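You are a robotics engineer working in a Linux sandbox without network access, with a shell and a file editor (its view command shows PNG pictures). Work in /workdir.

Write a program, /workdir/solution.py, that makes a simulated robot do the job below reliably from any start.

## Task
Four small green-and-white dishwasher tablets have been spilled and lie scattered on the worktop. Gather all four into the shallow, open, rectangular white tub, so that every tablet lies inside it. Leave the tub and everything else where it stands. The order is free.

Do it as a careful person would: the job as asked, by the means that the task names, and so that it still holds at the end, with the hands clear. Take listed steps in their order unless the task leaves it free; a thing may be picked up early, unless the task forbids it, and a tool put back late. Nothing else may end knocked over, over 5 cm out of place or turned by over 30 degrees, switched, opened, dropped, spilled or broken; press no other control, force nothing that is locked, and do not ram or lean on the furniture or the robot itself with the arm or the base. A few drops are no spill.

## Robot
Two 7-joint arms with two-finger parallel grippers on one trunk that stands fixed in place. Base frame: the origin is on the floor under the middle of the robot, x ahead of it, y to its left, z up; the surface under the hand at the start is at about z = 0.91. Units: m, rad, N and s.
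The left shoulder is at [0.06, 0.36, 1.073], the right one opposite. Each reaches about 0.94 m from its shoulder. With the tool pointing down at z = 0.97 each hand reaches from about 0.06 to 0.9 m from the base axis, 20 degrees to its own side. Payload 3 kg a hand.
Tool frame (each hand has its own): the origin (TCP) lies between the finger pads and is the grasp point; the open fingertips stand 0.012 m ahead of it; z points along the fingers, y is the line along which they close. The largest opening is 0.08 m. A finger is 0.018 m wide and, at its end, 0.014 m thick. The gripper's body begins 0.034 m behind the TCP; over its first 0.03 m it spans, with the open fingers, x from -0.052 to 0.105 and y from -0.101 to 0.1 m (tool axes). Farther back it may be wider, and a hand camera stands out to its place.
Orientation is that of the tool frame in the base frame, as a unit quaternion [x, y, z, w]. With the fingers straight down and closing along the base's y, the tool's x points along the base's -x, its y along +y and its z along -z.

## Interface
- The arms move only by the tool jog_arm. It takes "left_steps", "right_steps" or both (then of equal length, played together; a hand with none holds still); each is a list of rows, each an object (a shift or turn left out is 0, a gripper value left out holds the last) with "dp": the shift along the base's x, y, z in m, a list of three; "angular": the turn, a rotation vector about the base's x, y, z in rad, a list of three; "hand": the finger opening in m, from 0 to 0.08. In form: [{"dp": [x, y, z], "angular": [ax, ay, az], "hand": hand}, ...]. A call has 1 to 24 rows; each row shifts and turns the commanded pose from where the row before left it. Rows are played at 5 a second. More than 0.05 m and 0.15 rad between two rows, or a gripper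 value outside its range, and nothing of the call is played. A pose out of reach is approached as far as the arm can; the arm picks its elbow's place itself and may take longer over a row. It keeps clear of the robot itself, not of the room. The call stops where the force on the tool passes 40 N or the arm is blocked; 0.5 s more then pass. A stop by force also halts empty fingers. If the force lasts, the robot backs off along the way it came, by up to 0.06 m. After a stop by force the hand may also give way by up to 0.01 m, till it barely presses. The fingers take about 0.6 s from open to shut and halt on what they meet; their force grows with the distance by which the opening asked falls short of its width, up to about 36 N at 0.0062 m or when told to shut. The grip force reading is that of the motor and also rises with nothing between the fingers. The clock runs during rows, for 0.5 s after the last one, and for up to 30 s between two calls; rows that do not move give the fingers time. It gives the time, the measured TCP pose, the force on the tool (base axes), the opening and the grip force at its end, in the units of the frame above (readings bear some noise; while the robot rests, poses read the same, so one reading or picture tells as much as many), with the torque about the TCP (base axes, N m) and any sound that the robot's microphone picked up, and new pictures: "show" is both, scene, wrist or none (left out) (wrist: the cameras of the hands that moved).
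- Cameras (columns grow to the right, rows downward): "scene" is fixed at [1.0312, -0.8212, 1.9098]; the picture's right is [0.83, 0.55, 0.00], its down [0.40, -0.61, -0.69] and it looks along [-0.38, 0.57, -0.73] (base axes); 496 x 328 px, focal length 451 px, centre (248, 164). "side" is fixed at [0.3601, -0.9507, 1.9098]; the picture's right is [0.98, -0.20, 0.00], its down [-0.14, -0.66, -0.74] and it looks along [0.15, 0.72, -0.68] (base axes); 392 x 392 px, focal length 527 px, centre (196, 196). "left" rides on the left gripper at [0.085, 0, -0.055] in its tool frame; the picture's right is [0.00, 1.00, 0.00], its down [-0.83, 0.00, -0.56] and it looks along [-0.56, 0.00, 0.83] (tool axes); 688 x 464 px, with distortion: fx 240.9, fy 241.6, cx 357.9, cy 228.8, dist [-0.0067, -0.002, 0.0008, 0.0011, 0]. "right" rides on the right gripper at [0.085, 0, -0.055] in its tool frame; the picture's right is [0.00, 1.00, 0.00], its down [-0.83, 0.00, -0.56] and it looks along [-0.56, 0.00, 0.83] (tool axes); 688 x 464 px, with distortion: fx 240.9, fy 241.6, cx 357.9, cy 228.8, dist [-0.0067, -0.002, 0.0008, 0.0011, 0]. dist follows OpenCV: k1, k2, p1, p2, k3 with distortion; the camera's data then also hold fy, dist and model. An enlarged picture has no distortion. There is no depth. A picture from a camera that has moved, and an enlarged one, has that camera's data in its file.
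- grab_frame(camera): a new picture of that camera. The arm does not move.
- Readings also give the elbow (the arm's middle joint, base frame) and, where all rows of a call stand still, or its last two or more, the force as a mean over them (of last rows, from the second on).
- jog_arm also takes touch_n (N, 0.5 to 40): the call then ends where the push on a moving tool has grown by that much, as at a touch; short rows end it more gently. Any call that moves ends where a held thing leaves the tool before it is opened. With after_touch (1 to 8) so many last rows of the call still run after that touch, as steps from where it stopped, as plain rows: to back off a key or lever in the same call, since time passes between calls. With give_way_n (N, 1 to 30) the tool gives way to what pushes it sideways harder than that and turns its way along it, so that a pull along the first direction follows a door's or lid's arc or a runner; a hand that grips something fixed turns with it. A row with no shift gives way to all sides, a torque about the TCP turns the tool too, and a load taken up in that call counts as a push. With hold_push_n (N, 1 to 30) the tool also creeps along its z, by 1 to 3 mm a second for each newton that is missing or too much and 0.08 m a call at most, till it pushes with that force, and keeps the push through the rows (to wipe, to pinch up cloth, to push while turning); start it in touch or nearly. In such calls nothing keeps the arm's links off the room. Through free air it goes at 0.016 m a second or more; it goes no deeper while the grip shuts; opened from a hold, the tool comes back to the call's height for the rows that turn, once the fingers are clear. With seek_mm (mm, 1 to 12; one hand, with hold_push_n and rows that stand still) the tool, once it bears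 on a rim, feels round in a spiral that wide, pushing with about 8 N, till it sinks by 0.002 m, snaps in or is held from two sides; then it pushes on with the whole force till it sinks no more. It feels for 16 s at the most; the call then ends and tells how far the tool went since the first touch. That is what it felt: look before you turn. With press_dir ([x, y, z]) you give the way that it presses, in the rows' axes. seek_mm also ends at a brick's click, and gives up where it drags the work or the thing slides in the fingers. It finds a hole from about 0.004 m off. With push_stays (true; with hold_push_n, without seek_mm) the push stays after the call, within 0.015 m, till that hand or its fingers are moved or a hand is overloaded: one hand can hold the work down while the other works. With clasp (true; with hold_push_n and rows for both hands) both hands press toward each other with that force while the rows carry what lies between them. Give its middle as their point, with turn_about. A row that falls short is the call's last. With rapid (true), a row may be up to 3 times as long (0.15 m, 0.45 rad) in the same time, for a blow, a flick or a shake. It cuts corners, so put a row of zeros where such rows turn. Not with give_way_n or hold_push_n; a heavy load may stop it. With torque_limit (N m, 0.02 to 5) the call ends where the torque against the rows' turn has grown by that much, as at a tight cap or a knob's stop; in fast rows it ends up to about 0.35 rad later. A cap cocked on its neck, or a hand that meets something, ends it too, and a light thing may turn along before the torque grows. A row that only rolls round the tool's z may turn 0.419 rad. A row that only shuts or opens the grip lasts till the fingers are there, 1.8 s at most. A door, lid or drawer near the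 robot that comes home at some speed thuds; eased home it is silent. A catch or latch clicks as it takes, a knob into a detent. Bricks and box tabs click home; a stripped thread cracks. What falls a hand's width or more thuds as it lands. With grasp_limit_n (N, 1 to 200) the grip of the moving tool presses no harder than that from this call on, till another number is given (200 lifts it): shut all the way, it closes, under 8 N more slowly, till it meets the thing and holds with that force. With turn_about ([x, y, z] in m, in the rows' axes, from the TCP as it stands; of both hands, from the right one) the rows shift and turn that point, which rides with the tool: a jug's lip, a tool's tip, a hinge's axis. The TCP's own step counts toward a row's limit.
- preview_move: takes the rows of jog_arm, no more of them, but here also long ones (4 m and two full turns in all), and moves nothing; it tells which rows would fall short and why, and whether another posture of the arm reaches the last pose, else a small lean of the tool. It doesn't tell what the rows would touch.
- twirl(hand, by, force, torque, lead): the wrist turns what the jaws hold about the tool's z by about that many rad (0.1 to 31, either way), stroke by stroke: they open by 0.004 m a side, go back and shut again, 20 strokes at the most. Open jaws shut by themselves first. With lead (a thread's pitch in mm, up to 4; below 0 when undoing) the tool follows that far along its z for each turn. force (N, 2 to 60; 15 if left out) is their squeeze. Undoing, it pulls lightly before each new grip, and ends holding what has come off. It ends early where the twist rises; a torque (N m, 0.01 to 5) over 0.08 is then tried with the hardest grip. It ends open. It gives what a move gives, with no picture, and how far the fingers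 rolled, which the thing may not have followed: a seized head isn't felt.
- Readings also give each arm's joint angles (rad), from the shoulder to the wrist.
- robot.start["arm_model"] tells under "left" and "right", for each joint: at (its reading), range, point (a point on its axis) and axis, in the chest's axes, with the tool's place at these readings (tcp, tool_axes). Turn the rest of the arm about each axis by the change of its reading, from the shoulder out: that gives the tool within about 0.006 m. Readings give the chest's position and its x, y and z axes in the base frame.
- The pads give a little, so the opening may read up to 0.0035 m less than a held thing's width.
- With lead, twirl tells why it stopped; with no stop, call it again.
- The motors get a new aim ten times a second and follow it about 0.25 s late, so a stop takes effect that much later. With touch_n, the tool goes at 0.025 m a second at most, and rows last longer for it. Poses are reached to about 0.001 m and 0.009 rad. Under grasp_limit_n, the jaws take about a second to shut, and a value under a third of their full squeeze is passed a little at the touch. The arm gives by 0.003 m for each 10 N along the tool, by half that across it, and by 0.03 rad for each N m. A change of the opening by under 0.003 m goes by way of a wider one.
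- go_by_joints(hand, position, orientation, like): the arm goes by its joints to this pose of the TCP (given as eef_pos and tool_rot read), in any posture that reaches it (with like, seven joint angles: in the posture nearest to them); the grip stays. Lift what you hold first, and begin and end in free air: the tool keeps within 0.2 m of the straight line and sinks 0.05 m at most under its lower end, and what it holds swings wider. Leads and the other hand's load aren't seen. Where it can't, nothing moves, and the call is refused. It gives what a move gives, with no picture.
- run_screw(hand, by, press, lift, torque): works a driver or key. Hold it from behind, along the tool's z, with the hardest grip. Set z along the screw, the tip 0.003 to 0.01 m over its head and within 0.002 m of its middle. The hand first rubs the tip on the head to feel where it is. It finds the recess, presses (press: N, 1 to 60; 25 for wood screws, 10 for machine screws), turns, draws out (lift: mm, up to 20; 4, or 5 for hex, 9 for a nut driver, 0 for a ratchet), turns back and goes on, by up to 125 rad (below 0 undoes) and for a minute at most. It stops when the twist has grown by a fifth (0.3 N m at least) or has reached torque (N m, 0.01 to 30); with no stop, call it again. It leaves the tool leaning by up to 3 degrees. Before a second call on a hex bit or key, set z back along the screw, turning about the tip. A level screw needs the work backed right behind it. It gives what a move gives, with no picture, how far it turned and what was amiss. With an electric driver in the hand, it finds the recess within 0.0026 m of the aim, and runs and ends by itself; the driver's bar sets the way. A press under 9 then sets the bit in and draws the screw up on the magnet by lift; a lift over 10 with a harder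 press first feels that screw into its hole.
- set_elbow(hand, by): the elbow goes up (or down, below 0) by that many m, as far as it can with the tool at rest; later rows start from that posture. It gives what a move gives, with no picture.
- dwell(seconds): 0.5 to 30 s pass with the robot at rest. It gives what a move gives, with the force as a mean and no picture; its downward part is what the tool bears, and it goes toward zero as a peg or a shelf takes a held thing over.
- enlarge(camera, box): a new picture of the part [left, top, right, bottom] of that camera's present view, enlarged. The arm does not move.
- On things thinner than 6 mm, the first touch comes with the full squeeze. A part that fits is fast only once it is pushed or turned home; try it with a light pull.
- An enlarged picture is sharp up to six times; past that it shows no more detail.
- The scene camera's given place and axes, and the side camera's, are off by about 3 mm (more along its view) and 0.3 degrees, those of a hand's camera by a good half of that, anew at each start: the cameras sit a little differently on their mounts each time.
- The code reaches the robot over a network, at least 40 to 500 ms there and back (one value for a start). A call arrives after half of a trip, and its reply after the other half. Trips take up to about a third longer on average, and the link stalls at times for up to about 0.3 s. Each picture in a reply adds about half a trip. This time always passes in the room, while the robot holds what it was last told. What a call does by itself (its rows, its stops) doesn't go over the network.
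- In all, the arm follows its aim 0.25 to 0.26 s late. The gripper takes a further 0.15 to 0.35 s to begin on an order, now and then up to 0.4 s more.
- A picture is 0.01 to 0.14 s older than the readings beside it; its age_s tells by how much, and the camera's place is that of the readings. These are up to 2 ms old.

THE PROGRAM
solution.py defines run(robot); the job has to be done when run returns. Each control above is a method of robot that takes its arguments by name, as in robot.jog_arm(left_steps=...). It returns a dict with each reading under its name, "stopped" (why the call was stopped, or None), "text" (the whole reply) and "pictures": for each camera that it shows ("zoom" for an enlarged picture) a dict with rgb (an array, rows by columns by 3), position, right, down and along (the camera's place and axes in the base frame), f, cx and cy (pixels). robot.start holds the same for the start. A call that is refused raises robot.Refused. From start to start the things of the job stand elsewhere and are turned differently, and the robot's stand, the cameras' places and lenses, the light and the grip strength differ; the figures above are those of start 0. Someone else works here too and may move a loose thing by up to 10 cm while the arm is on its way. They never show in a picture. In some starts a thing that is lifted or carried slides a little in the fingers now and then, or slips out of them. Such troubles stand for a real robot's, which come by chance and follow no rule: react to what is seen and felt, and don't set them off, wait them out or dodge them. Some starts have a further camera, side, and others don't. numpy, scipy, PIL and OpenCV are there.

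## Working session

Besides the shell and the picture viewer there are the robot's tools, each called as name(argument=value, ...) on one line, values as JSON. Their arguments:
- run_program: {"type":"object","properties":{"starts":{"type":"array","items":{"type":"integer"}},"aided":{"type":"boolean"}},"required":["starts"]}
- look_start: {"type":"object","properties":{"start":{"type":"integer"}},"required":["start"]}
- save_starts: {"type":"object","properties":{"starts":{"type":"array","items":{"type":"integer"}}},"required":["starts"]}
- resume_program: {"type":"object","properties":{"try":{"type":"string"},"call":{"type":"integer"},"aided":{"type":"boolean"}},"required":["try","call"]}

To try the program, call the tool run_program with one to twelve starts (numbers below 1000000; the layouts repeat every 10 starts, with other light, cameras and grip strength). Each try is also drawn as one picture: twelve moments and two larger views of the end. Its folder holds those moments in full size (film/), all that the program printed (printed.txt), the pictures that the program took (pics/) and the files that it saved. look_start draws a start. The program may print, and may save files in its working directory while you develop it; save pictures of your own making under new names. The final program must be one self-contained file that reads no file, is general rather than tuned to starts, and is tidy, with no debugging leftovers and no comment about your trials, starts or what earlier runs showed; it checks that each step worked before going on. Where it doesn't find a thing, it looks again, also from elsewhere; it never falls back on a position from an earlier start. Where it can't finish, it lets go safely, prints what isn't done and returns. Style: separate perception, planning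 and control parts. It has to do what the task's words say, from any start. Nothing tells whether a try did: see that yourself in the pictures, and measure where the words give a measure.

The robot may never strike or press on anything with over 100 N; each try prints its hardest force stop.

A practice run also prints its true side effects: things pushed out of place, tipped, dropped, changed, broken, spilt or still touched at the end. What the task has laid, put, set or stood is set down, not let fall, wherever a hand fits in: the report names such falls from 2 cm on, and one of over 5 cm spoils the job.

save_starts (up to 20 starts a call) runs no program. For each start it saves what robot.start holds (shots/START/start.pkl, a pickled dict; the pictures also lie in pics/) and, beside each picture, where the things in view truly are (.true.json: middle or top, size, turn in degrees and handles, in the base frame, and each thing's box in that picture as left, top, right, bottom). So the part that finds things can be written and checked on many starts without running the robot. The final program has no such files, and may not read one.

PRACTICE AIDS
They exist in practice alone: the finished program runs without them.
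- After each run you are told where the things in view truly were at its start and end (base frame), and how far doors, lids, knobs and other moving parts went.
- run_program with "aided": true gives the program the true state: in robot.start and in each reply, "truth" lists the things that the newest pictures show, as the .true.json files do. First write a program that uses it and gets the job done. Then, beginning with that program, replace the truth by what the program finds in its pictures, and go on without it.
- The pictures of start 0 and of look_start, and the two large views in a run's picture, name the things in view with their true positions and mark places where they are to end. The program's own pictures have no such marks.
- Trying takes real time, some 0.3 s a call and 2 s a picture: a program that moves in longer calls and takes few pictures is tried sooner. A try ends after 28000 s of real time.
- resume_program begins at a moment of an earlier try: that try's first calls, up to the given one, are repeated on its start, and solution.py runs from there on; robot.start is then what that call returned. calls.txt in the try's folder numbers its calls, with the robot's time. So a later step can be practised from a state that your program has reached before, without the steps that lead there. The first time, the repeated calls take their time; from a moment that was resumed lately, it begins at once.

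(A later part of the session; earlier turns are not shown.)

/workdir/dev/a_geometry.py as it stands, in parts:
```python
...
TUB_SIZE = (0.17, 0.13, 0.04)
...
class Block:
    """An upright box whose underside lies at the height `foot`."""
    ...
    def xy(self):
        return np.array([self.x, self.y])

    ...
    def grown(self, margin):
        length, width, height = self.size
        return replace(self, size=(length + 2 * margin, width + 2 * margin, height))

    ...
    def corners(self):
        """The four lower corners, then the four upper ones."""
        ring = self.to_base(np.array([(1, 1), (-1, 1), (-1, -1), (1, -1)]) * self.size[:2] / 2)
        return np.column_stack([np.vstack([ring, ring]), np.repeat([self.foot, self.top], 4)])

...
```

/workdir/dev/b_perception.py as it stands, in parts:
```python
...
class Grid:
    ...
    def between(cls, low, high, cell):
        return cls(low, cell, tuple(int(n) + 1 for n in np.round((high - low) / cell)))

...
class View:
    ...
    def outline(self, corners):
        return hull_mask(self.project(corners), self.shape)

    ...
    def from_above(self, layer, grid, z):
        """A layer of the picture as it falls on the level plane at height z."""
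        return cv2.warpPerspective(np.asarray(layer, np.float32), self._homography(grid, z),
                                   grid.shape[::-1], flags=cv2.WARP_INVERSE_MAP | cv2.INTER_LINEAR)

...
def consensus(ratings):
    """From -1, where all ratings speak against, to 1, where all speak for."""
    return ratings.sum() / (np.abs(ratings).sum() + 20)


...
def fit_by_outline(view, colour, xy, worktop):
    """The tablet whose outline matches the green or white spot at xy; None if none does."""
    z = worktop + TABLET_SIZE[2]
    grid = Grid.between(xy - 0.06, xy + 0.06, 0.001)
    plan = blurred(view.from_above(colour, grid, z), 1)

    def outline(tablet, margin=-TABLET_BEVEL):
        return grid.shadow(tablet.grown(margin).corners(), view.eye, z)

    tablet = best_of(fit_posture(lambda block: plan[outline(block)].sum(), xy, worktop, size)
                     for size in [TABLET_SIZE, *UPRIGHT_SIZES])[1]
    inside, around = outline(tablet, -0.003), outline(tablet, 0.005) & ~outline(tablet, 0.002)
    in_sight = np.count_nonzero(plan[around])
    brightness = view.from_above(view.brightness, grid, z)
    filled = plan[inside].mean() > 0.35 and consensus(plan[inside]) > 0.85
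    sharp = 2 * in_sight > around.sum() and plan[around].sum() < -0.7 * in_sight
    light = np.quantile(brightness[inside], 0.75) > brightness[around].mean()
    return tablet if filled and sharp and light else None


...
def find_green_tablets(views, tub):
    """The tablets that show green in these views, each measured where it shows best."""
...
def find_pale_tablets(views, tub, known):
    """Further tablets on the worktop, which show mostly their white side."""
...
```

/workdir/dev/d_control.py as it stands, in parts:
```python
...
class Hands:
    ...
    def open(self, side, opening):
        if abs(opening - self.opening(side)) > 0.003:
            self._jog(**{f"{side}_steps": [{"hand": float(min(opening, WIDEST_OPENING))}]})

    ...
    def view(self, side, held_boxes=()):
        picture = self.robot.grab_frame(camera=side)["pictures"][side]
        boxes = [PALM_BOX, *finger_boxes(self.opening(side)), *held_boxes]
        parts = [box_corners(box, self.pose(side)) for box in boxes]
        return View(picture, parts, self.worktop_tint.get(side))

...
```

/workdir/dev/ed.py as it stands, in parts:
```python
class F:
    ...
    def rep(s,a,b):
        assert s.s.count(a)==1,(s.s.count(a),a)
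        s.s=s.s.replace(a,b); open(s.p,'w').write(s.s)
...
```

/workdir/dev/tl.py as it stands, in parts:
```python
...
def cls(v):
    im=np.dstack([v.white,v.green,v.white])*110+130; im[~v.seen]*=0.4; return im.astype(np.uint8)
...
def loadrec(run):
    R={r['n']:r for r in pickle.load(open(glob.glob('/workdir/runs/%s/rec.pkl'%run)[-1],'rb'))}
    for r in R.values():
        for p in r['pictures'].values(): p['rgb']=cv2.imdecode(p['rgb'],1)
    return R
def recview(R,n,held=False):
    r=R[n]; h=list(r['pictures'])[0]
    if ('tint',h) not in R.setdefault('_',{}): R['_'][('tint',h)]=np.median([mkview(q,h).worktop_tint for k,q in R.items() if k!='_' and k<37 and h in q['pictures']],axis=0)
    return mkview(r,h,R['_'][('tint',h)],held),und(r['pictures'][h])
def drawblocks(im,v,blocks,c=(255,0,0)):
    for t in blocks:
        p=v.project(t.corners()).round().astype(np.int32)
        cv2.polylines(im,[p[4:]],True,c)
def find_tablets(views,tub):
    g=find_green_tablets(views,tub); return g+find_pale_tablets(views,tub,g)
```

```bash
cd /workdir && cat dev/d_control.py
```

```text
# =============================================================================================
# Control
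# =============================================================================================

ROW_TIME, MOST_ROWS = 0.2, 24
FREE_SPEED, CARRY_SPEED, PROBE_SPEED, LANDING_SPEED = 0.2, 0.12, 0.025, 0.01
TURN_SPEED = 0.65
TOUCH_FORCE, GRIP_FORCE = 3.5, 25.0
WIDEST_OPENING = 0.08
MOST_STEPS, MOST_SURVEYS, MOST_TRIES = 60, 5, 4


class Setback(Exception):
    """A step didn't work out, and the job has to take stock before it goes on."""


class Surprise(Setback):
    """The worktop is not as it was surveyed."""


class Hands:
    """Moves the two hands and reads their sensors."""

    def __init__(self, robot):
        self.robot, self.reply = robot, robot.start
        chest = np.array(robot.start["chest position"])
        self.reach = {side: Reach(robot.start["arm_model"][side], chest) for side in SIDES}
        self.worktop_tint = {}

    def pose(self, side):
        """The measured pose, with the yaw counted the way that the wrist is wound."""
        axes = Rotation.from_quat(self.reply[f"{side}_tool_rot"]).as_matrix()
        pose = Pose(*self.reply[f"{side}_eef_pos"], np.arctan2(-axes[0, 1], axes[1, 1]),
                    np.arctan2(-axes[2, 0], -axes[2, 2]))
        reach = self.reach[side]
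        wound = reach.bearing(pose) + reach.roll_sense * self.reply[f"{side}_joint angles"][6]
        return replace(pose, yaw=wound + wrapped(pose.yaw - wound))

    def opening(self, side):
        return self.reply[f"{side}_opening"]

    def holds_something(self, side):
        return self.opening(side) > 0.008 and self.reply[f"{side}_finger_force"] > 4

    def _jog(self, **arguments):
        try:
            self.reply = self.robot.jog_arm(**arguments)
        except self.robot.Refused as error:
            raise Setback(f"a move was refused ({error})") from error

    def _rows(self, side, goal, shares):
        start = self.pose(side)
        poses = [start.toward(goal, share) for share in shares]
        places = np.array([start.xyz] + [pose.xyz for pose in poses])
        turns = [Rotation.from_quat(self.reply[f"{side}_tool_rot"])] + [p.rotation for p in poses]
        return [{"dp": shift.tolist(), "angular": (after * before.inv()).as_rotvec().tolist()}
                for shift, before, after in zip(np.diff(places, axis=0), turns, turns[1:])]

    def _play(self, goals, speed, opening=None, **options):
        """Go straight to the goals, easing in and out; returns why that was cut short, if so."""
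        changes = [goal.vector - self.pose(side).vector for side, goal in goals.items()]
        seconds = max(max(np.linalg.norm(change[:3]) / speed, np.hypot(*change[3:]) / TURN_SPEED)
                      for change in changes)
        count = max(int(np.ceil(seconds / ROW_TIME)), 1)
        shares = [*(np.arange(count) + 0.5) / count, 1.0]
        rows = {side: self._rows(side, goal, shares) for side, goal in goals.items()}
        if opening is not None:
            for steps in rows.values():
                steps[0]["hand"] = float(min(opening, WIDEST_OPENING))
        for first in range(0, len(shares), MOST_ROWS):
            part = {f"{side}_steps": steps[first:first + MOST_ROWS] for side, steps in rows.items()}
            self._jog(**part, **options)
            if self.reply["stopped"]:
                break
        return self.reply["stopped"]

    def move(self, goals, speed=FREE_SPEED, opening=None):
        """Move one hand or both through free air, and make sure that they arrive."""
        stopped = self._play(goals, speed, opening)
        if stopped:
            raise Setback(stopped)
        for side, goal in goals.items():
            if np.linalg.norm(self.pose(side).xyz - goal.xyz) > 0.012:
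                raise Setback(f"the {side} hand fell short of its goal")

    def follow(self, side, route, speed=FREE_SPEED, opening=None):
        for goal in route:
            if np.any(np.abs(goal.vector - self.pose(side).vector) > [0.003] * 3 + [0.03] * 2):
                self.move({side: goal}, speed, opening)
                opening = None
        if opening is not None:
            self.open(side, opening)

    def probe(self, side, goal, speed=PROBE_SPEED):
        """Move slowly and halt at a light touch; tells whether the move was cut short."""
        return bool(self._play({side: goal}, speed, touch_n=TOUCH_FORCE))

    def open(self, side, opening):
        if abs(opening - self.opening(side)) > 0.003:
            self._jog(**{f"{side}_steps": [{"hand": float(min(opening, WIDEST_OPENING))}]})

    def shut(self, side):
        self._jog(**{f"{side}_steps": [{"hand": 0.0}]}, grasp_limit_n=GRIP_FORCE)

    def view(self, side, held_boxes=()):
        picture = self.robot.grab_frame(camera=side)["pictures"][side]
        boxes = [PALM_BOX, *finger_boxes(self.opening(side)), *held_boxes]
        parts = [box_corners(box, self.pose(side)) for box in boxes]
        return View(picture, parts, self.worktop_tint.get(side))

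    def fixed_views(self):
        return [View(self.robot.grab_frame(camera=camera)["pictures"][camera])
                for camera in self.robot.start["pictures"] if camera not in SIDES]


class Job:
    """Takes one checked step after another till all tablets are seen in the tub."""

    def __init__(self, robot):
        self.hands = Hands(robot)
        self.scene = None
        self.side = None  # the hand at work; the other one rests
        self.load = None
        self.surveys = 0
        self.failed = []  # poses at which looking, gripping or setting down went wrong
        self.unreachable = []
        self.short_of_tub = set()  # hands that found no free spot within their reach

    @property
    def pose(self):
        return self.hands.pose(self.side)

    @property
    def reach(self):
        return self.hands.reach[self.side]

    def gather(self):
        """Tells whether all tablets ended in the tub."""
        setback = None
        for _ in range(MOST_STEPS):
            try:
                if setback:
                    self.recover(setback)
                elif self.load:
                    self.place()
                elif self.candidates() and self.short_of_tub != set(SIDES):
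                    self.pick(*self.choose())
                elif self.scene and self.scene.count_in_tub() >= TABLET_COUNT:
                    return True
                elif self.surveys < MOST_SURVEYS:
                    self.survey()
                else:
                    break
                setback = None
            except Setback as error:
                print(f"Trying again: {error}.")
                setback = error
        return False

    # ----- Looking -----

    def survey(self):
        """Look at the whole worktop from many places and build the scene anew."""
        self.employ(None)
        self.surveys += 1
        views = {side: [] for side in SIDES}
        for stop, goals in enumerate(survey_poses(self.surveys - 1)):
            self.hands.move(goals, opening=None if stop else WIDEST_OPENING)
            for side in SIDES:
                views[side].append(self.hands.view(side))
        self.rest_both()
        self.hands.worktop_tint = {side: np.median([v.worktop_tint for v in views[side]], axis=0)
                                   for side in SIDES}
        fixed_views = self.hands.fixed_views() if self.surveys > 1 else []
        self.scene = Scene.from_survey(list(views.values()), fixed_views) or self.scene

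    def look(self):
        """Update the scene from the working hand: (whether the tub shows well, tablets seen)."""
        view = self.hands.view(self.side, [self.load.box(0.005)] if self.load else [])
        expected = TABLET_COUNT - bool(self.load)
        return self.scene.update_tub(view), self.scene.update_tablets(view, expected)

    def find_tablet_again(self, tablet):
        self.scene.tablets = self.scene.others(tablet)
        loose = [seen for seen in self.look()[1] if not self.scene.in_tub(seen)]
        nearest = min(loose, key=lambda seen: apart(seen, tablet), default=None)
        if nearest is None or apart(nearest, tablet) > 0.04:
            self.failed.append(self.pose)
            raise Setback("a tablet doesn't show where it was seen")
        return nearest

    def find_tub_again(self):
        """With a tablet in the hand, look from ever better places till the tub shows well."""
        for next_resort in (self.carry_over_tub, self.rise, self.put_aside):
            if self.look()[0]:
                return
            next_resort()
        raise Surprise("the tub is no longer where it was seen")

    # ----- Moving about -----

    def rest_both(self):
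        self.hands.move({side: rest_pose(side) for side in SIDES})

    def employ(self, side):
        """Make this the hand at work, and send the other one to rest."""
        if self.side not in (None, side):
            self.rise()
            self.travel(rest_pose(self.side))
        self.side = side

    def rise(self):
        """Lift the hand straight up, clear of its surroundings and to where it sees well."""
        high = self.pose.at_height(max(self.pose.z, self.scene.worktop + TRAVEL_HEIGHT))
        route = [self.reach.drawn_in(high)]
        if apart(route[0], high) > 0.002:
            route.insert(0, high.at_height(max(self.pose.z, self.scene.tub.top + 0.03)))
        self.hands.follow(self.side, route, CARRY_SPEED)

    def travel(self, goal, opening=None):
        """Take the empty hand to the goal, over the top of what stands in between."""
        close = self.pose.in_line_with(goal, 0.03)
        height = goal.z if close else self.scene.worktop + TRAVEL_HEIGHT
        route = plan_route(self.scene, self.reach, finger_boxes(0.06), self.pose, goal, height)
        self.hands.follow(self.side, route, FREE_SPEED, opening)

    def carry(self, goal):
        """Carry the tablet, just higher than the tub's rim, to over the goal."""
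        height = carry_height(self.scene, self.load, self.pose, goal)
        tips = finger_boxes(self.load.width) + [self.load.box()]
        route = plan_route(self.scene, self.reach, tips, self.pose, goal.at_height(height), height)
        for waypoint in route:
            self.hands.follow(self.side, [waypoint], CARRY_SPEED)
            self.check_load()

    def carry_over_tub(self):
        self.carry(self.reach.drawn_in(replace(self.pose, x=self.scene.tub.x, y=self.scene.tub.y)))

    def check_load(self):
        if not self.hands.holds_something(self.side):
            raise Setback("the tablet slipped out of the fingers")

    # ----- Picking up -----

    def candidates(self):
        return [tablet for tablet in (self.scene.loose_tablets() if self.scene else [])
                if all(apart(tablet, other) > 0.015 for other in self.unreachable)]

    def choose(self):
        """The tablet that is easiest to take, and the hand for it."""
        options = []
        for tablet, side in product(self.candidates(), SIDES):
            reach = self.hands.reach[side]
            grasp = plan_grasp(self.scene, tablet, reach, self.hands.pose(side), self.failed)
            stretch = sum(np.sum((place.xy - reach.shoulder[:2]) ** 2)
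                          for place in (tablet, self.scene.tub))
            cost = ((grasp.cost if grasp else np.inf) + 4 * stretch - 0.5 * (side == self.side)
                    + 10 * (side in self.short_of_tub) + 20 * (tablet.y * SIDES[side] < -0.15))
            options.append((cost, tablet, side))
        return min(options, key=lambda option: option[0])[1:]

    def hover_over(self, tablet):
        grasp = plan_grasp(self.scene, tablet, self.reach, self.pose, self.failed)
        if grasp is None:
            raise Setback(f"a tablet lies beyond the {self.side} hand's reach")
        self.travel(grasp.pose.at_height(self.scene.worktop + HOVER_HEIGHT), grasp.opening)
        return grasp

    def pick(self, tablet, side):
        """Line the hand up with the tablet, following it if it has moved, and grip it."""
        if plan_grasp(self.scene, tablet, self.hands.reach[side], rest_pose(side), []) is None:
            self.unreachable.append(tablet)
            return
        self.employ(side)
        grasp = self.hover_over(tablet)
        for _ in range(MOST_TRIES):
            viewpoint = self.pose
            tablet = self.find_tablet_again(tablet)
            grasp = self.hover_over(tablet)
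            if viewpoint.in_line_with(grasp.pose, 0.012):
                break
        self.grip(tablet, grasp.pose)

    def grip(self, tablet, goal):
        if self.hands.probe(self.side, goal) and self.pose.z > goal.z + 0.004:
            self.failed.append(goal)
            raise Surprise("the hand touched something on its way down to a tablet")
        first_try = all(apart(goal, pose) > 0.01 for pose in self.failed)
        if first_try and is_gone(tablet, self.hands.view(self.side), self.scene.tub):
            self.failed.append(goal)
            raise Setback("no tablet shows between the open fingers")
        self.hands.shut(self.side)
        if not self.hands.holds_something(self.side):
            self.failed.append(goal)
            raise Setback("the fingers shut on nothing")
        corners = goal.rotation.inv().apply(tablet.corners() - self.pose.xyz)
        self.load = Load(corners, self.hands.opening(self.side), goal.lean)
        self.scene.tablets = self.scene.others(tablet)

    # ----- Setting down -----

    def carry_to_free_spot(self):
        """Gives the pose for setting down; with no spot in reach, the other hand takes over."""
        cost, goal = plan_release(self.scene, self.load, self.reach, self.pose, self.failed)
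        if goal is None or (cost > COLLISION_COST and self.short_of_tub <= {self.side}):
            self.short_of_tub.add(self.side)
            self.put_aside()
            raise Setback(f"the {self.side} hand reaches no free spot in the tub")
        self.carry(goal)
        return goal

    def place(self):
        """Bring the tablet over a free spot of the tub as it stands now, and set it down."""
        goal = self.carry_to_free_spot()
        for _ in range(MOST_TRIES):
            viewpoint = self.pose
            self.find_tub_again()
            goal = self.carry_to_free_spot()
            if viewpoint.in_line_with(goal, 0.015):
                break
        self.set_down(goal)
        self.rise()
        self.look()
        self.scene.note_release(goal)

    def put_aside(self):
        goal = plan_aside(self.scene, self.load, self.pose, self.failed)
        self.carry(goal)
        self.set_down(goal)

    def set_down(self, goal):
        """Lower the tablet till it touches the surface at the goal, then let go."""
        touched = (self.hands.probe(self.side, goal.at_height(goal.z + 0.01))
                   or self.hands.probe(self.side, goal.at_height(goal.z - 0.02), LANDING_SPEED))
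        self.check_load()
        short = self.pose.z - goal.z
        if not touched or short > 0.011:
            self.failed.append(goal)
            if touched and short < 0.02:
                self.load = self.load.slid_down(0.008)
            raise Setback("the tablet didn't come to rest at the expected height")
        self.hands.open(self.side, self.hands.opening(self.side) + 2 * RELEASE_SLACK)
        self.load = None

    # ----- Getting out of trouble -----

    def recover(self, setback):
        """Get the hand clear and see how things lie now."""
        if self.side is None:
            self.rest_both()
        elif self.load and self.hands.holds_something(self.side):
            self.carry(self.pose)
            self.look()
        else:
            self.load = None
            self.rise()
            self.hands.open(self.side, 0.06)
            self.look()
            if isinstance(setback, Surprise) and self.surveys < MOST_SURVEYS - 2:
                self.survey()

    def withdraw(self):
        """Set down what is still held and bring the hands to rest; tells whether that worked."""
        for _ in range(MOST_TRIES):
            try:
                if self.load and self.hands.holds_something(self.side):
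                    self.put_aside()
                self.employ(None)
                return True
            except Setback as error:
                print(f"Trying again: {error}.")
        return False


def run(robot):
    job = Job(robot)
    gathered = job.gather()
    if not job.withdraw():
        print("Not done: the hands could not be emptied and brought to rest.")
    if gathered:
        print(f"All {TABLET_COUNT} tablets lie in the tub.")
    elif job.scene is None:
        print("Not done: the tub was not found, so no tablet was moved.")
    else:
        print(f"Not done: {job.scene.count_in_tub()} of {TABLET_COUNT} tablets were found in the "
              f"tub, and {len(job.scene.loose_tablets())} on the worktop.")
```

```bash
cd /workdir && sed -n 175,215p dev/b_perception.py; cat dev/z_debug.py dev/y_faults.py dev/x_mode.py dev/tl.py dev/evlooks.py dev/evtruth.py dev/mc.py dev/ed.py dev/summ.py; ls runs 2>/dev/null | head -50; ls
```

```text
    return np.vstack([ring(0.001, tub.top), ring(0.003, tub.foot)])


def guess_tub(views, layers, worktop):
    """Where a rectangle of the tub's size best matches the tub-coloured area."""
    grid = Grid.between(WORK_LOW, WORK_HIGH, 0.005)
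    rim = worktop + TUB_SIZE[2]
    plan = sum(view.from_above(layer, grid, rim) for view, layer in zip(views, layers))
    plan /= np.maximum(sum(view.from_above(view.seen, grid, rim) for view in views), 1)
    offsets = grid.cell * np.moveaxis(np.mgrid[-28:29, -28:29], 0, -1)
    matches = []
    for yaw in np.radians(np.arange(0, 180, 7.5)):
        shape = Block(0, 0, yaw, worktop, TUB_SIZE)
        pattern = 2.0 * shape.covers(offsets) - shape.grown(0.025).covers(offsets)
        match = cv2.filter2D(plan, -1, pattern, borderType=cv2.BORDER_CONSTANT)
        x, y = grid.to_base(np.unravel_index(match.argmax(), grid.shape))
        matches.append((match.max(), replace(shape, x=x, y=y)))
    return max(matches, key=lambda match: match[0])[1]


def find_tub(views, worktop, last_seen=None):
    """The tub, fitted to its outline in the nearest views; None unless it shows clearly."""
    layers = [view.green_or_white for view in views]
    guess = guess_tub(views, layers, worktop)
    grid = Grid.between(guess.xy - 0.22, guess.xy + 0.22, 0.001)
    nearest = np.argsort([np.linalg.norm(view.eye[:2] - guess.xy) for view in views])[:6]
    plans = [(views[i].eye, blurred(views[i].from_above(layers[i], grid, guess.top), 2))
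             for i in nearest]

    def score(block):
        hull = tub_hull(block)
        return sum(plan[grid.shadow(hull, eye, block.top)].sum() for eye, plan in plans)

    fits = [climb(replace(guess, yaw=guess.yaw + turn), score, 0.008, 0.0005)
            for turn in (0, np.pi / 2)]
    if last_seen:  # is preferred where too little shows to tell the fits apart
        value, tub = climb(last_seen, score, 0.008, 0.0005)
        fits.append((1.02 * value, tub))
    tub = best_of(fits)[1]
    inside, around = [], []


# ---- development logging ----
import pickle as _pk, sys as _sys
_run = run
def _fmt(o):
    if isinstance(o,Block): return 'B(%.3f %.3f %.0f%s)'%(o.x,o.y,np.degrees(wrapped(o.yaw,np.pi)),'' if o.size in (TABLET_SIZE,TUB_SIZE) else ' '+str(o.size))
    if isinstance(o,Pose): return 'P(%.3f %.3f %.3f y%.0f l%.0f)'%(o.x,o.y,o.z,np.degrees(o.yaw),np.degrees(o.lean))
    if isinstance(o,Grasp): return 'G(%s %.3f c%.2f)'%(_fmt(o.pose),o.opening,o.cost)
    if isinstance(o,(list,tuple)): return '['+' '.join(_fmt(a) for a in o)+']'
    if isinstance(o,(View,Scene)): return type(o).__name__
    if isinstance(o,np.ndarray): return str(np.round(o,4).tolist())
    return str(o)
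def run(robot):
    log=open('log.txt','w',buffering=1); rec=[]; st={'last':robot.start,'n':0}
    class W:
        start=robot.start; Refused=robot.Refused
        def __getattr__(s,name):
            def call(**k):
                r=getattr(robot,name)(**k); st['n']+=1
                if name=='jog_arm':
                    st['last']=r; hs=[h for h in SIDES if h+'_steps' in k]
                    if len(hs)==1:
                        h=hs[0]; extra={a:b for a,b in r.items() if a not in robot.start and 'allow a turn' not in a and 'mean force' not in a and 'stopped in' not in a}
                        print('    #%d %.1f %s %s open %.4f ff %.0f f %s elb %.2f q7 %.2f %s %s'%(st['n'],r['clock'],h,r[h+'_eef_pos'],r[h+'_opening'],r[h+'_finger_force'],r[h+'_ft_force'],r[h+'_elbow'][2],r[h+'_joint angles'][6],(r['stopped'] or '')[:110],extra or ''),file=log)
                if r.get('pictures'):
                    d={a:b for a,b in st['last'].items() if a not in('pictures','text')}; d['truth']=r.get('truth'); d['n']=st['n']
                    if r.get('truth') and st['n']>37: print('      truth',' '.join('%s(%.3f %.3f %.3f %.0f)'%('TUB' if 'tub' in t['name'] else '',*t['centre'],t.get('yaw',999)) for t in r['truth'] if 'tablet' in t['name'] and 'goal' not in t['name']),file=log)
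                    d['pictures']={c:{**p,'rgb':cv2.imencode('.png',p['rgb'],[cv2.IMWRITE_PNG_COMPRESSION,1])[1]} for c,p in r['pictures'].items()}; rec.append(d)
                return r
            return call
    def trace(cls,name):
        f=getattr(cls,name,None)
        if f is None: return
        def g(self,*a,**k):
            if name not in('look',): print('>',name,_fmt(a),file=log)
            try: r=f(self,*a,**k)
            except Exception as e: print('!',name,repr(e)[:150],file=log); raise
            if name in('look',): print('<',name,'#%d'%st['n'],_fmt(r),'| tub',_fmt(self.scene.tub),len(self.scene.tablets),file=log)
            if name=='survey' and self.scene: print('  scene',_fmt(self.scene.tub),_fmt(self.scene.tablets),len(self.scene.clutter),file=log); np.save('clutter.npy',self.scene.clutter)
            return r
        setattr(cls,name,g)
    for n in 'survey look grip pick place put_aside set_down recover withdraw'.split(): trace(Job,n)
    try: _run(W())
    finally: _pk.dump(rec,open('rec.pkl','wb')); log.close()


# ---- development: made-up faults, to exercise the recovery code ----
_run0 = run
def run(robot):
    rng=np.random.default_rng(int(abs(robot.start['left_eef_pos'][0]*1e4+robot.start['pictures']['left']['f']*1e3)))
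    def shift(lo,hi):
        a=rng.uniform(0,7); return rng.uniform(lo,hi)*np.array([np.cos(a),np.sin(a)])
    def moved(o,d): return replace(o,x=o.x+d[0],y=o.y+d[1])
    def free(job,t):
        if job.scene.tub.grown(0.03).covers(t.xy) or t.x<0.33 or abs(t.y)>0.33: return False
        g=[plan_grasp(job.scene,t,r,rest_pose(s),[]) for s,r in job.hands.reach.items()]
        return any(a and a.cost<3 for a in g)
    def tubshift(job,lo,hi):
        for _ in range(50):
            d=shift(lo,hi); t=moved(job.scene.tub,d)
            if not t.grown(0.03).covers(job.scene.clutter[:,:2]).any() and t.x<0.78: return d
        return np.zeros(2)
    n={'pick':0,'grip':0,'place':0,'set_down':0}; armed=[None]
    def wrap(name,f):
        g=getattr(Job,name)
        def h(self,*a):
            n[name]+=1; return g(self,*(f(self,*a) or a))
        setattr(Job,name,h)
    def pick(job,t,side):
        if n['pick'] in FAULTS.get('tablet',()):
            for _ in range(30):
                d=shift(0.06,0.10); m=moved(t,d)
                if free(job,m) and plan_grasp(job.scene,m,job.hands.reach[side],rest_pose(side),[]):
                    print('FAULT tablet belief',d.round(3)); job.scene.tablets=job.scene.others(t)+[m]; return m,side
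    def grip(job,t,goal):
        if n['grip'] in FAULTS.get('late_tablet',()):
            for _ in range(30):
                d=shift(0.015,0.035) if rng.random()<0.6 else shift(0.04,0.1); m=moved(t,d)
                if free(job,m) and job.reach.covers(moved(job.pose,d).xyz,goal.rotation):
                    print('FAULT late tablet',d.round(3)); job.scene.tablets=job.scene.others(t)+[m]; job.travel(moved(job.pose,d)); return m,moved(goal,d)
    def place(job):
        if n['place'] in FAULTS.get('tub',()):
            d=tubshift(job,0.07,0.10); print('FAULT tub belief',d.round(3)); job.scene._move_tub(replace(moved(job.scene.tub,d),yaw=job.scene.tub.yaw+rng.uniform(-.4,.4)))
        if n['place'] in FAULTS.get('slip',()): armed[0]=(job,rng.uniform(*FAULTS.get('slip_at',(-0.02,0.03))))
        if n['place'] in FAULTS.get('short',()): job.reach.span*=0.78; print('FAULT short',job.side)
    def set_down(job,goal):
        if n['set_down'] in FAULTS.get('late_tub',()):
            for _ in range(30):
                d=tubshift(job,0.03,0.10)
                if job.reach.covers(moved(job.pose,d).xyz,goal.rotation) and Obstacles(job.scene,[]).clutter_cost([],goal.rotation,moved(goal,d).xyz[None])[0]<2:
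                    print('FAULT late tub',d.round(3)); job.scene._move_tub(moved(job.scene.tub,d)); job.carry(moved(goal,d)); return (moved(goal,d),)
    for k,f in dict(pick=pick,grip=grip,place=place,set_down=set_down).items(): wrap(k,f)
    jog=Hands._jog
    def _jog(self,**k):
        if armed[0] and 'touch_n' not in k:
            job,m=armed[0]; rows=k[job.side+'_steps']; p=job.pose.xyz
            for i,r in enumerate(rows):
                p=p+r.get('dp',0)
                if job.scene.tub.grown(m).covers(p[:2]) and p[2]>0.96:
                    while job.scene.tub.grown(m).covers(p[:2]) and np.linalg.norm(r['dp'])>0.001:
                        p=p-0.1*np.array(r['dp']); r['dp']=(0.9*np.array(r['dp'])).tolist()
                    print('FAULT slip %.3f outside the rim'%m); armed[0]=None
                    jog(self,**{job.side+'_steps':rows[:i+1]}); jog(self,**{job.side+'_steps':[{'hand':0.05}]}); jog(self,**{job.side+'_steps':[{'hand':0.0}]}); raise Setback('made-up slip')
        jog(self,**k)
    Hands._jog=_jog
    if FAULTS.get('count5'): globals()['TABLET_COUNT']=5
    _run0(robot)
FAULTS={'slip':(1,3,5,7),'slip_at':(-0.012,0.022)}
import pickle,numpy as np,cv2,time,sys,glob
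exec(open('/workdir/dev/a_geometry.py').read()+open('/workdir/dev/b_perception.py').read())
def pose_of(rep,h):
    M=Rotation.from_quat(rep[h+'_tool_rot']).as_matrix()
    yaw=np.arctan2(-M[0,1],M[1,1]); lean=np.arctan2(-M[2,0],-M[2,2])
    return Pose(*rep[h+'_eef_pos'],yaw,lean)
def mkview(rep,h,tint=None,held=False):
    p=pose_of(rep,h); boxes=[PALM_BOX]+finger_boxes(rep[h+'_opening'])
    if held: boxes.append(((-0.021,-0.015,-0.003),(0.021,0.015,0.016)))
    return View(rep['pictures'][h],[box_corners(b,p) for b in boxes],tint)
def err(b,T,name,off=0):
    if b is None: return None
    t=min([t for t in T if t['name']==name],key=lambda t:np.hypot(t['centre'][0]-b.x,t['centre'][1]-b.y))
    return '(%.1f %.1f %.0f%s)'%((b.x-t['centre'][0])*1e3,(b.y-t['centre'][1])*1e3,np.degrees(wrapped(b.yaw-np.radians(t['yaw']+off),np.pi)),'' if b.size in (TABLET_SIZE,TUB_SIZE) else ' '+str(b.size))
def und(c):
    K=np.array([[c['f'],0,c['cx']],[0,c.get('fy',c['f']),c['cy']],[0,0,1]]); return cv2.undistort(c['rgb'],K,np.array(c.get('dist',[0]*5),float))
def cls(v):
    im=np.dstack([v.white,v.green,v.white])*110+130; im[~v.seen]*=0.4; return im.astype(np.uint8)
def drawmap(P,T):
    im=np.zeros((390,600,3),np.uint8)
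    for t in T:
        if 'size' in t and t['centre'][2]>0.9:
            c=Block(*t['centre'][:2],np.radians(t.get('yaw',0)),0,tuple(t['size'])).corners()[:4,:2]
            cv2.polylines(im,[((c-WORK_LOW)/0.002)[:,::-1].round().astype(np.int32)],True,(90,90,90))
    col=cv2.applyColorMap(np.arange(256,dtype=np.uint8)[:,None],cv2.COLORMAP_TURBO)[:,0]
    for p in P[np.argsort(P[:,2])]:
        r,c=((p[:2]-WORK_LOW)/0.002).round().astype(int); cv2.circle(im,(int(c),int(r)),1,col[int(np.clip((p[2]-0.89)/0.2*255,0,255))].tolist(),-1)
    return im[50:]
def loadrec(run):
    R={r['n']:r for r in pickle.load(open(glob.glob('/workdir/runs/%s/rec.pkl'%run)[-1],'rb'))}
    for r in R.values():
        for p in r['pictures'].values(): p['rgb']=cv2.imdecode(p['rgb'],1)
    return R
def recview(R,n,held=False):
    r=R[n]; h=list(r['pictures'])[0]
    if ('tint',h) not in R.setdefault('_',{}): R['_'][('tint',h)]=np.median([mkview(q,h).worktop_tint for k,q in R.items() if k!='_' and k<37 and h in q['pictures']],axis=0)
    return mkview(r,h,R['_'][('tint',h)],held),und(r['pictures'][h])
def drawblocks(im,v,blocks,c=(255,0,0)):
    for t in blocks:
        p=v.project(t.corners()).round().astype(np.int32)
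        cv2.polylines(im,[p[4:]],True,c)
def find_tablets(views,tub):
    g=find_green_tablets(views,tub); return g+find_pale_tablets(views,tub,g)
exec(open('/workdir/dev/tl.py').read())
import re,json,os
cv2.setNumThreads(1)
def truth(s):
    T={}
    for f in glob.glob('/workdir/shots/%d/pics/*.true.json'%(s%10)):
        J=json.load(open(f)); J=J if isinstance(J,list) else J.get('things',J)
        for t in J:
            if 'tablet' in t['name']: T[(t['name'],tuple(t['centre']))]=t
    return list(T.values())
E=[];t0=time.time()
for d in sorted(sum([glob.glob('/workdir/runs/%s*'%a) for a in sys.argv[1:]],[])):
    run=os.path.basename(d); s=int(run.split('start')[1]); T=truth(s); R=loadrec(run)
    tb=[t for t in T if 'tub' in t['name']][0]
    P=[(*t['centre'][:2],t['yaw']) for t in T if 'tub' not in t['name']]; held=False; placed=0
    for l in open(d+'/log.txt'):
        if l.startswith('> place'): held=True
        if l.startswith('> set_down'): g=[float(a) for a in re.findall(r'-?\d+\.?\d*',l)]; P.append((g[0],g[1],g[3])); held=False; placed+=1; after=True
        if l.startswith('> pick'): after=False
        if l.startswith('< look'):
            n=int(re.search(r'#(\d+)',l)[1]); g=[float(a) for a in re.findall(r'-?\d+\.?\d*',l.split('| tub')[1])]
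            tub=Block(g[0],g[1],np.radians(g[2]),0.91,TUB_SIZE)
            v,_=recview(R,n,held); F=find_tablets([v],tub)
            c=sum(tub.covers(t.xy) for t in F)
            if after and c!=placed: print(run,n,'count',c,placed)
            for t in F:
                p=min(P,key=lambda p:np.hypot(p[0]-t.x,p[1]-t.y)); e=np.hypot(p[0]-t.x,p[1]-t.y)*1e3; a=abs(np.degrees(wrapped(t.yaw-np.radians(p[2]),np.pi/2))); sh=v.shows(t,tub)
                E.append((sh,e,a))
                if (sh and (e>10 or a>12 or t.size!=TABLET_SIZE)) or e>22: print(run,n,sh,'%.0fmm %.0fdeg'%(e,a),'' if t.size==TABLET_SIZE else t.size,'in' if tub.covers(t.xy) else 'out')
E=np.array(E)
for s in (1,0): print(s,(E[:,0]==s).sum(),np.percentile(E[E[:,0]==s][:,1:],[50,90,99,100],axis=0).T.round(1).tolist())
print(time.time()-t0)
# single views against the truth in aided runs (or the layout's truth in unaided ones, false pale finds only)
exec(open('/workdir/dev/tl.py').read())
import os,re
cv2.setNumThreads(1)
fo=fit_by_outline; pale=[]
def fit_by_outline(*a):
    t=fo(*a); pale.append(t); return t
for d in sorted(sum([glob.glob('/workdir/runs/%s*'%a) for a in sys.argv[1:]],[])):
    run=os.path.basename(d); R=loadrec(run); L=open(d+'/log.txt').read(); looks=[int(n) for n in re.findall(r'< look #(\d+)',L)]
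    T0=[t['centre'] for n in R if n<37 for t in R[n]['truth'] if t['name']=='dishwasher tablet']; res={}
    for n in looks:
        r=R[n]; h=list(r['pictures'])[0]; held=r[h+'_finger_force']>4; v,_=recview(R,n,held)
        tb=[t for t in r['truth'] if t['name']=='tablet tub'][0]; tub=Block(*tb['centre'][:2],np.radians(tb['yaw']+90),0.91,TUB_SIZE)
        T=[t for t in r['truth'] if t['name']=='dishwasher tablet']; pale.clear(); F=find_tablets([v],tub)
        for t in T:
            c=t['centre']; b=Block(c[0],c[1],0,0.91,TABLET_SIZE)
            if c[2]<0.96 and min(np.hypot(c[0]-a[0],c[1]-a[1]) for a in T0)>0.005 and not tub.covers(b.xy) and v.shows(b,tub):
                f=min(F,key=lambda f:apart(f,b),default=None)
                res.setdefault(tuple(np.round(c,2).tolist()),[]).append('#%d:MISS'%n if f is None or apart(f,b)>0.03 else '%s%s%.0f/%.0f'%('p' if f in pale else '',{0.015:'F',0.026:'S',0.036:'E'}[f.size[2]],apart(f,b)*1e3,abs(np.degrees(wrapped(f.yaw-np.radians(t['yaw']),np.pi/2)))))
        for f in F:
            if f in pale and min(np.hypot(t['centre'][0]-f.x,t['centre'][1]-f.y) for t in T)>0.03: print(run,n,'FALSE',f.xy.round(3))
    for k,a in res.items(): print(run,k,' '.join(a))
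exec(open('/workdir/dev/tl.py').read()); exec(open('/workdir/solution.py').read())
st=pickle.load(open('/workdir/shots/9/start.pkl','rb')); C0=np.load('/tmp/clutter19.npy')
R={h:Reach(st['arm_model'][h],np.array(st['chest position'])) for h in SIDES}
if len(sys.argv)>2: ROOMY_SPOTS=np.array(eval(sys.argv[2]))
rng=np.random.default_rng(1); res=[]
for it in range(int(sys.argv[1])):
    C=C0+[(0,0,0),(-0.05,-0.05,0),(-0.05,0.05,0)][it%3]
    while 1:
        tub=Block(rng.uniform(0.55,0.8),rng.uniform(-0.12,0.12),rng.uniform(0,np.pi),0.91,TUB_SIZE)
        if not tub.grown(0.015).covers(C[:,:2]).any(): break
    tabs=[]
    while len(tabs)<4:
        t=Block(rng.uniform(0.36,0.81),rng.uniform(-0.32,0.32),rng.uniform(0,np.pi),0.91,TABLET_SIZE)
        if tub.grown(0.035).covers(t.xy) or t.grown(0.035).covers(C[:,:2]).any() or any(apart(t,o)<0.06 for o in tabs): continue
        tabs.append(t)
    sc=Scene(tub,list(tabs),C)
    for tb in tabs:
        h='left' if tb.y+tub.y>0 else 'right'
        g=plan_grasp(sc,tb,R[h],rest_pose(h),[])
        if g is None: print('no grasp',_fmt(tb)); continue
        load=Load(g.pose.rotation.inv().apply(tb.corners()-g.pose.xyz),0,g.pose.lean); load=replace(load,width=2*load.box()[1][1]); sc.tablets=sc.others(tb); t0=time.time()
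        c,p=plan_release(sc,load,R[h],g.pose,[]); dt=time.time()-t0
        if p is None or c>20: print('no release',_fmt(tub)); continue
        ob=Obstacles(sc,sc.tablets); tips=finger_boxes(load.width+0.008)+[load.box()]; G=lambda b,p,pts: gaps(b,p.rotation,p.xyz[None],pts)[0]*1e3
        hg=carry_height(sc,load,p,g.pose); rt=plan_route(sc,R[h],tips,g.pose.at_height(hg),p.at_height(hg),hg)
        r=[G([*BODY_BOXES,*finger_boxes(g.opening)],g.pose,C),G(tips,p,ob.walls),G(tips,p,ob.tablets),G(BODY_BOXES,p,ob.under_body),G(BODY_BOXES,p,C),-abs(np.degrees(p.lean-g.pose.lean)),-dt,-(rt[0].z-hg)*1e3]; res.append(r)
        if min(r[:5])<3: print(_fmt(tub),_fmt(tb),_fmt(g),_fmt(p),np.round(r,1))
        sc.tablets.append(replace(tb,x=p.x,y=p.y,yaw=tb.yaw+p.yaw-g.pose.yaw,foot=0.914))
np.set_printoptions(suppress=True); print('graspgap walls tablets body clutter -tilt -time -rise'); print(np.percentile(res,[0,3,10,30,50],axis=0).round(1))
class F:
    def __init__(s,p): s.p=p; s.s=open(p).read()
    def rep(s,a,b):
        assert s.s.count(a)==1,(s.s.count(a),a)
        s.s=s.s.replace(a,b); open(s.p,'w').write(s.s)
    def between(s,a,z,b):
        i=s.s.index(a); j=s.s.index(z,i) if z else len(s.s)
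        s.s=s.s[:i]+b+s.s[j:]; open(s.p,'w').write(s.s)
import sys,re,glob,numpy as np
for d in sorted(glob.glob('/workdir/runs/%s*'%sys.argv[1])):
    L=open(d+'/log.txt').read().split('\n'); out=[]; goal=None; z=None
    for l in L:
        if l.startswith('> set_down'): goal=[float(a) for a in re.findall(r'-?\d+\.?\d*',l)]; z=None
        elif goal and 'changed by as much' in l: z=float(re.search(r', ([\d.]+)\] open',l)[1]); op=float(re.search(r'open ([\d.]+)',l)[1])
        elif goal and l.startswith('< look'):
            B=np.array([[float(a) for a in m] for m in re.findall(r'B\((\S+) (\S+) (-?\d+)',l.split('|')[0])]).reshape(-1,3)
            if len(B):
                dd=B[:,:2]-goal[:2]; i=np.linalg.norm(dd,axis=1).argmin(); y=np.radians(goal[3]); a=dd[i]@[np.cos(y),np.sin(y)]; b=dd[i]@[-np.sin(y),np.cos(y)]
                out.append('(%+.0f %+.0f dz%s l%.0f)'%(a*1e3,b*1e3,'%+.1f'%((z-goal[2])*1e3) if z else 'none',goal[4]))
            goal=None
        elif l.startswith('!'): out.append('\n   '+l[:100]+'\n')
    print(d.split('/')[-1],' '.join(out))
002_start0
003_start0
003_start1
003_start2
003_start3
003_start4
003_start5
003_start6
003_start7
003_start8
003_start9
004_start11
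004_start13
004_start15
004_start17
004_start19
005_start0
005_start7
005_start9
006_start21
006_start22
006_start23
006_start24
006_start25
006_start26
006_start28
006_start29
007_start1018
007_start1129
007_start130
007_start241
007_start352
007_start463
007_start574
007_start685
007_start796
007_start907
008_start30
008_start31
008_start33
008_start36
008_start39
009_start42
009_start44
009_start45
009_start47
dev
dump.py
mont.py
pics
runs
shots
solution.py
start0
```

```bash
cd /workdir && cat > /tmp/e1.py <<'EOF'
exec(open('/workdir/dev/ed.py').read())
f=F('/workdir/dev/b_perception.py')
f.between("    in_sight = np.count_nonzero(plan[around])","    return tablet if filled","""    in_sight = around & (plan != 0)
    brightness = view.from_above(view.brightness, grid, z)
    filled = plan[inside].mean() > 0.35 and consensus(plan[inside]) > 0.85
    sharp = 2 * in_sight.sum() > around.sum() and plan[in_sight].mean() < -0.7
    light = sharp and np.quantile(brightness[inside], 0.75) > np.median(brightness[in_sight])
""")
f.rep("    return tablet if filled and sharp and light else None","    return tablet if filled and light else None")
EOF
python3 /tmp/e1.py; nproc; (timeout 550 python3 dev/evtruth.py 008 > /tmp/ev8.txt 2>&1 &  timeout 550 python3 dev/evtruth.py 009 > /tmp/ev9.txt 2>&1; wait); cat /tmp/ev8.txt /tmp/ev9.txt
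```

```text
2
008_start31 107 FALSE [ 0.566 -0.538]
008_start31 180 FALSE [ 0.562 -0.557]
008_start31 (0.57, -0.07, 0.92) F1/2 F1/0
008_start33 (0.42, -0.0, 0.92) F3/0 F2/1 F2/1 F3/0 F2/0 F2/0
009_start44 (0.68, 0.11, 0.92) pF1/1 pF1/0 pF3/1 #93:MISS pF5/1
009_start44 (0.65, -0.06, 0.92) pF2/0 pF4/3 pF4/1
009_start45 (0.59, -0.1, 0.93) E4/6 F8/35 E1/7 S9/5 E1/7 E1/7 E1/7 E2/8 E1/7 E2/8 E1/7 E2/8 E1/8 E1/6
009_start45 (0.6, -0.18, 0.92) F2/0 F1/1
009_start45 (0.74, -0.17, 0.93) E4/29 E1/28 E1/29 E1/28
009_start47 (0.59, 0.07, 0.93) E1/1 E1/3 E0/2 E3/1 E1/0
009_start47 (0.66, -0.04, 0.92) F2/1 F1/1 F2/1
009_start47 (0.66, -0.03, 0.93) #352:MISS
```

```bash
cd /workdir && cat > /tmp/v1.py <<'EOF'
exec(open('/workdir/dev/tl.py').read())
R=loadrec('008_start31'); ims=[]
for n in (107,180):
    r=R[n]; h=list(r['pictures'])[0]; v,im=recview(R,n,r[h+'_finger_force']>4)
    tb=[t for t in r['truth'] if t['name']=='tablet tub'][0]; tub=Block(*tb['centre'][:2],np.radians(tb['yaw']+90),0.91,TUB_SIZE)
    drawblocks(im,v,find_tablets([v],tub)); ims.append(np.hstack([im,cls(v)]))
    print([(t['name'],t['centre']) for t in r['truth']])
cv2.imwrite('/tmp/o.png',np.vstack(ims)[...,::-1])
EOF
python3 /tmp/v1.py
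```

```text
[('dishwasher tablet', [0.607, -0.313, 0.917]), ('tablet tub', [0.673, -0.026, 0.93]), ('dishwasher tablet', [0.653, -0.256, 0.917]), ('dishwasher tablet', [0.704, -0.028, 0.921]), ('dishwasher tablet', [0.678, -0.08, 0.921]), ('mug', [0.651, -0.451, 0.772]), ('measuring jug', [0.675, 0.435, 0.982]), ('mug', [0.638, 0.275, 0.965]), ('short glass', [0.727, -0.458, 0.754]), ('wooden cup', [0.642, -0.54, 0.751]), ('tall cut glass', [0.811, -0.461, 0.785]), ('mug', [0.746, -0.567, 0.772]), ('tumbler', [0.635, 0.165, 0.956])]
[('dishwasher tablet', [0.575, -0.072, 0.917]), ('tablet tub', [0.673, -0.026, 0.93]), ('dishwasher tablet', [0.654, -0.256, 0.917]), ('dishwasher tablet', [0.704, -0.028, 0.921]), ('dishwasher tablet', [0.678, -0.08, 0.921]), ('mug', [0.651, -0.451, 0.772]), ('measuring jug', [0.675, 0.435, 0.982]), ('short glass', [0.727, -0.458, 0.754]), ('wooden cup', [0.642, -0.54, 0.751]), ('mug', [0.638, 0.275, 0.965]), ('tall cut glass', [0.811, -0.461, 0.785]), ('mug', [0.746, -0.567, 0.772]), ('dial', [0.748, 0.56, 0.958]), ('steel pot', [0.662, -0.67, 0.764]), ('tumbler', [0.635, 0.165, 0.956]), ('kitchen timer', [0.748, 0.56, 0.927])]
```

View /tmp/o.png

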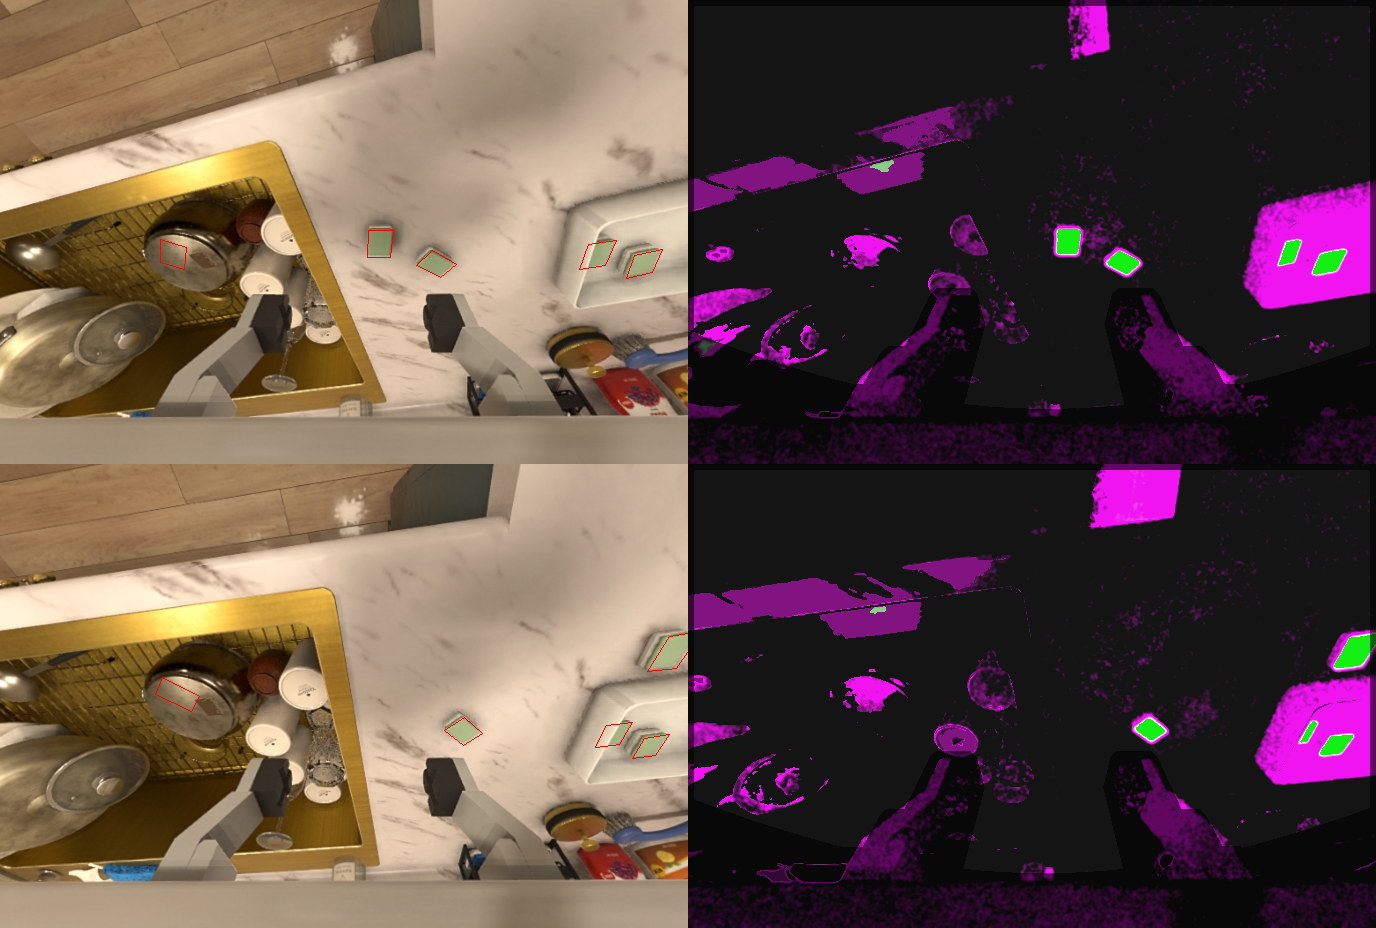

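```bash
cd /workdir && cat > /tmp/v2.py <<'EOF'
exec(open('/workdir/dev/tl.py').read())
import re
for run,ns in (('008_start31',(107,180)),('009_start44',None)):
    R=loadrec(run); ns=ns or [int(n) for n in re.findall(r'< look #(\d+)',open('runs/%s/log.txt'%run).read())]
    for n in ns:
        r=R[n]; h=list(r['pictures'])[0]; v,im=recview(R,n,r[h+'_finger_force']>4)
        tb=[t for t in r['truth'] if t['name']=='tablet tub'][0]; tub=Block(*tb['centre'][:2],np.radians(tb['yaw']+90),0.91,TUB_SIZE)
        g=find_green_tablets([v],tub)
        for t in find_pale_tablets([v],tub,g):
            a=v.outline(t.grown(-0.003).corners()); b=v.outline(t.grown(0.012).corners())&~v.outline(t.grown(0.003).corners())&v.seen
            m=np.quantile(v.brightness[v.seen],[0.5,0.75])
            print(run,n,t.xy.round(3),'in',(np.quantile(v.brightness[a],.75)-m).round(2),'ring',(np.median(v.brightness[b])-m).round(2))
EOF
python3 /tmp/v2.py
```

```text
008_start31 107 [ 0.566 -0.538] in [ 0.1  -0.07] ring [-0.56 -0.73]
008_start31 180 [ 0.562 -0.557] in [ 0.11 -0.07] ring [-0.6  -0.78]
009_start44 52 [0.681 0.113] in [-0.05 -0.31] ring [-0.29 -0.54]
009_start44 66 [0.682 0.113] in [ 0.03 -0.27] ring [-0.2 -0.5]
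009_start44 80 [ 0.653 -0.061] in [0.25 0.15] ring [ 0.03 -0.06]
009_start44 80 [0.683 0.111] in [-0.17 -0.27] ring [-0.38 -0.48]
009_start44 86 [ 0.651 -0.063] in [-0.07 -0.24] ring [-0.13 -0.29]
009_start44 93 [ 0.651 -0.063] in [0.17 0.12] ring [-0.04 -0.09]
009_start44 98 [ 0.651 -0.062] in [0.21 0.14] ring [ 0.06 -0.01]
009_start44 98 [0.68  0.109] in [-0.11 -0.18] ring [-0.3  -0.38]
```

```bash
cd /workdir && sed -i "s/^            m=np.quantile.*/            m=np.quantile(v.brightness[v.seen],[0.5,0.75]); L=np.log(blurred(im.astype(np.float32),0.8)+4); ti=np.dstack([L[...,1]-L[...,0],L[...,1]-L[...,2]])-v.worktop_tint; print('   tint',np.median(ti[b],axis=0).round(3),np.median(np.abs(ti[b]).max(axis=1)).round(3),'sd',v.brightness[b].std().round(2),'dist',np.linalg.norm(v.eye[:2]-t.xy).round(2))/" /tmp/v2.py && python3 /tmp/v2.py
```

```text
   tint [-0.065  0.203] 0.208 sd 0.5 dist 0.27
008_start31 107 [ 0.566 -0.538] in [ 0.1  -0.07] ring [-0.56 -0.73]
   tint [-0.09   0.237] 0.246 sd 0.5 dist 0.24
008_start31 180 [ 0.562 -0.557] in [ 0.11 -0.07] ring [-0.6  -0.78]
   tint [-0.021  0.018] 0.023 sd 0.12 dist 0.05
009_start44 52 [0.681 0.113] in [-0.05 -0.31] ring [-0.29 -0.54]
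   tint [-0.019  0.017] 0.022 sd 0.15 dist 0.01
009_start44 66 [0.682 0.113] in [ 0.03 -0.27] ring [-0.2 -0.5]
   tint [-0.001 -0.003] 0.007 sd 0.12 dist 0.04
009_start44 80 [ 0.653 -0.061] in [0.25 0.15] ring [ 0.03 -0.06]
   tint [-0.02   0.022] 0.024 sd 0.08 dist 0.2
009_start44 80 [0.683 0.111] in [-0.17 -0.27] ring [-0.38 -0.48]
   tint [-0.009  0.019] 0.02 sd 0.17 dist 0.15
009_start44 86 [ 0.651 -0.063] in [-0.07 -0.24] ring [-0.13 -0.29]
   tint [-0.    -0.002] 0.008 sd 0.15 dist 0.02
009_start44 93 [ 0.651 -0.063] in [0.17 0.12] ring [-0.04 -0.09]
   tint [ 0.003 -0.005] 0.008 sd 0.12 dist 0.02
009_start44 98 [ 0.651 -0.062] in [0.21 0.14] ring [ 0.06 -0.01]
   tint [-0.017  0.018] 0.021 sd 0.11 dist 0.18
009_start44 98 [0.68  0.109] in [-0.11 -0.18] ring [-0.3  -0.38]
```

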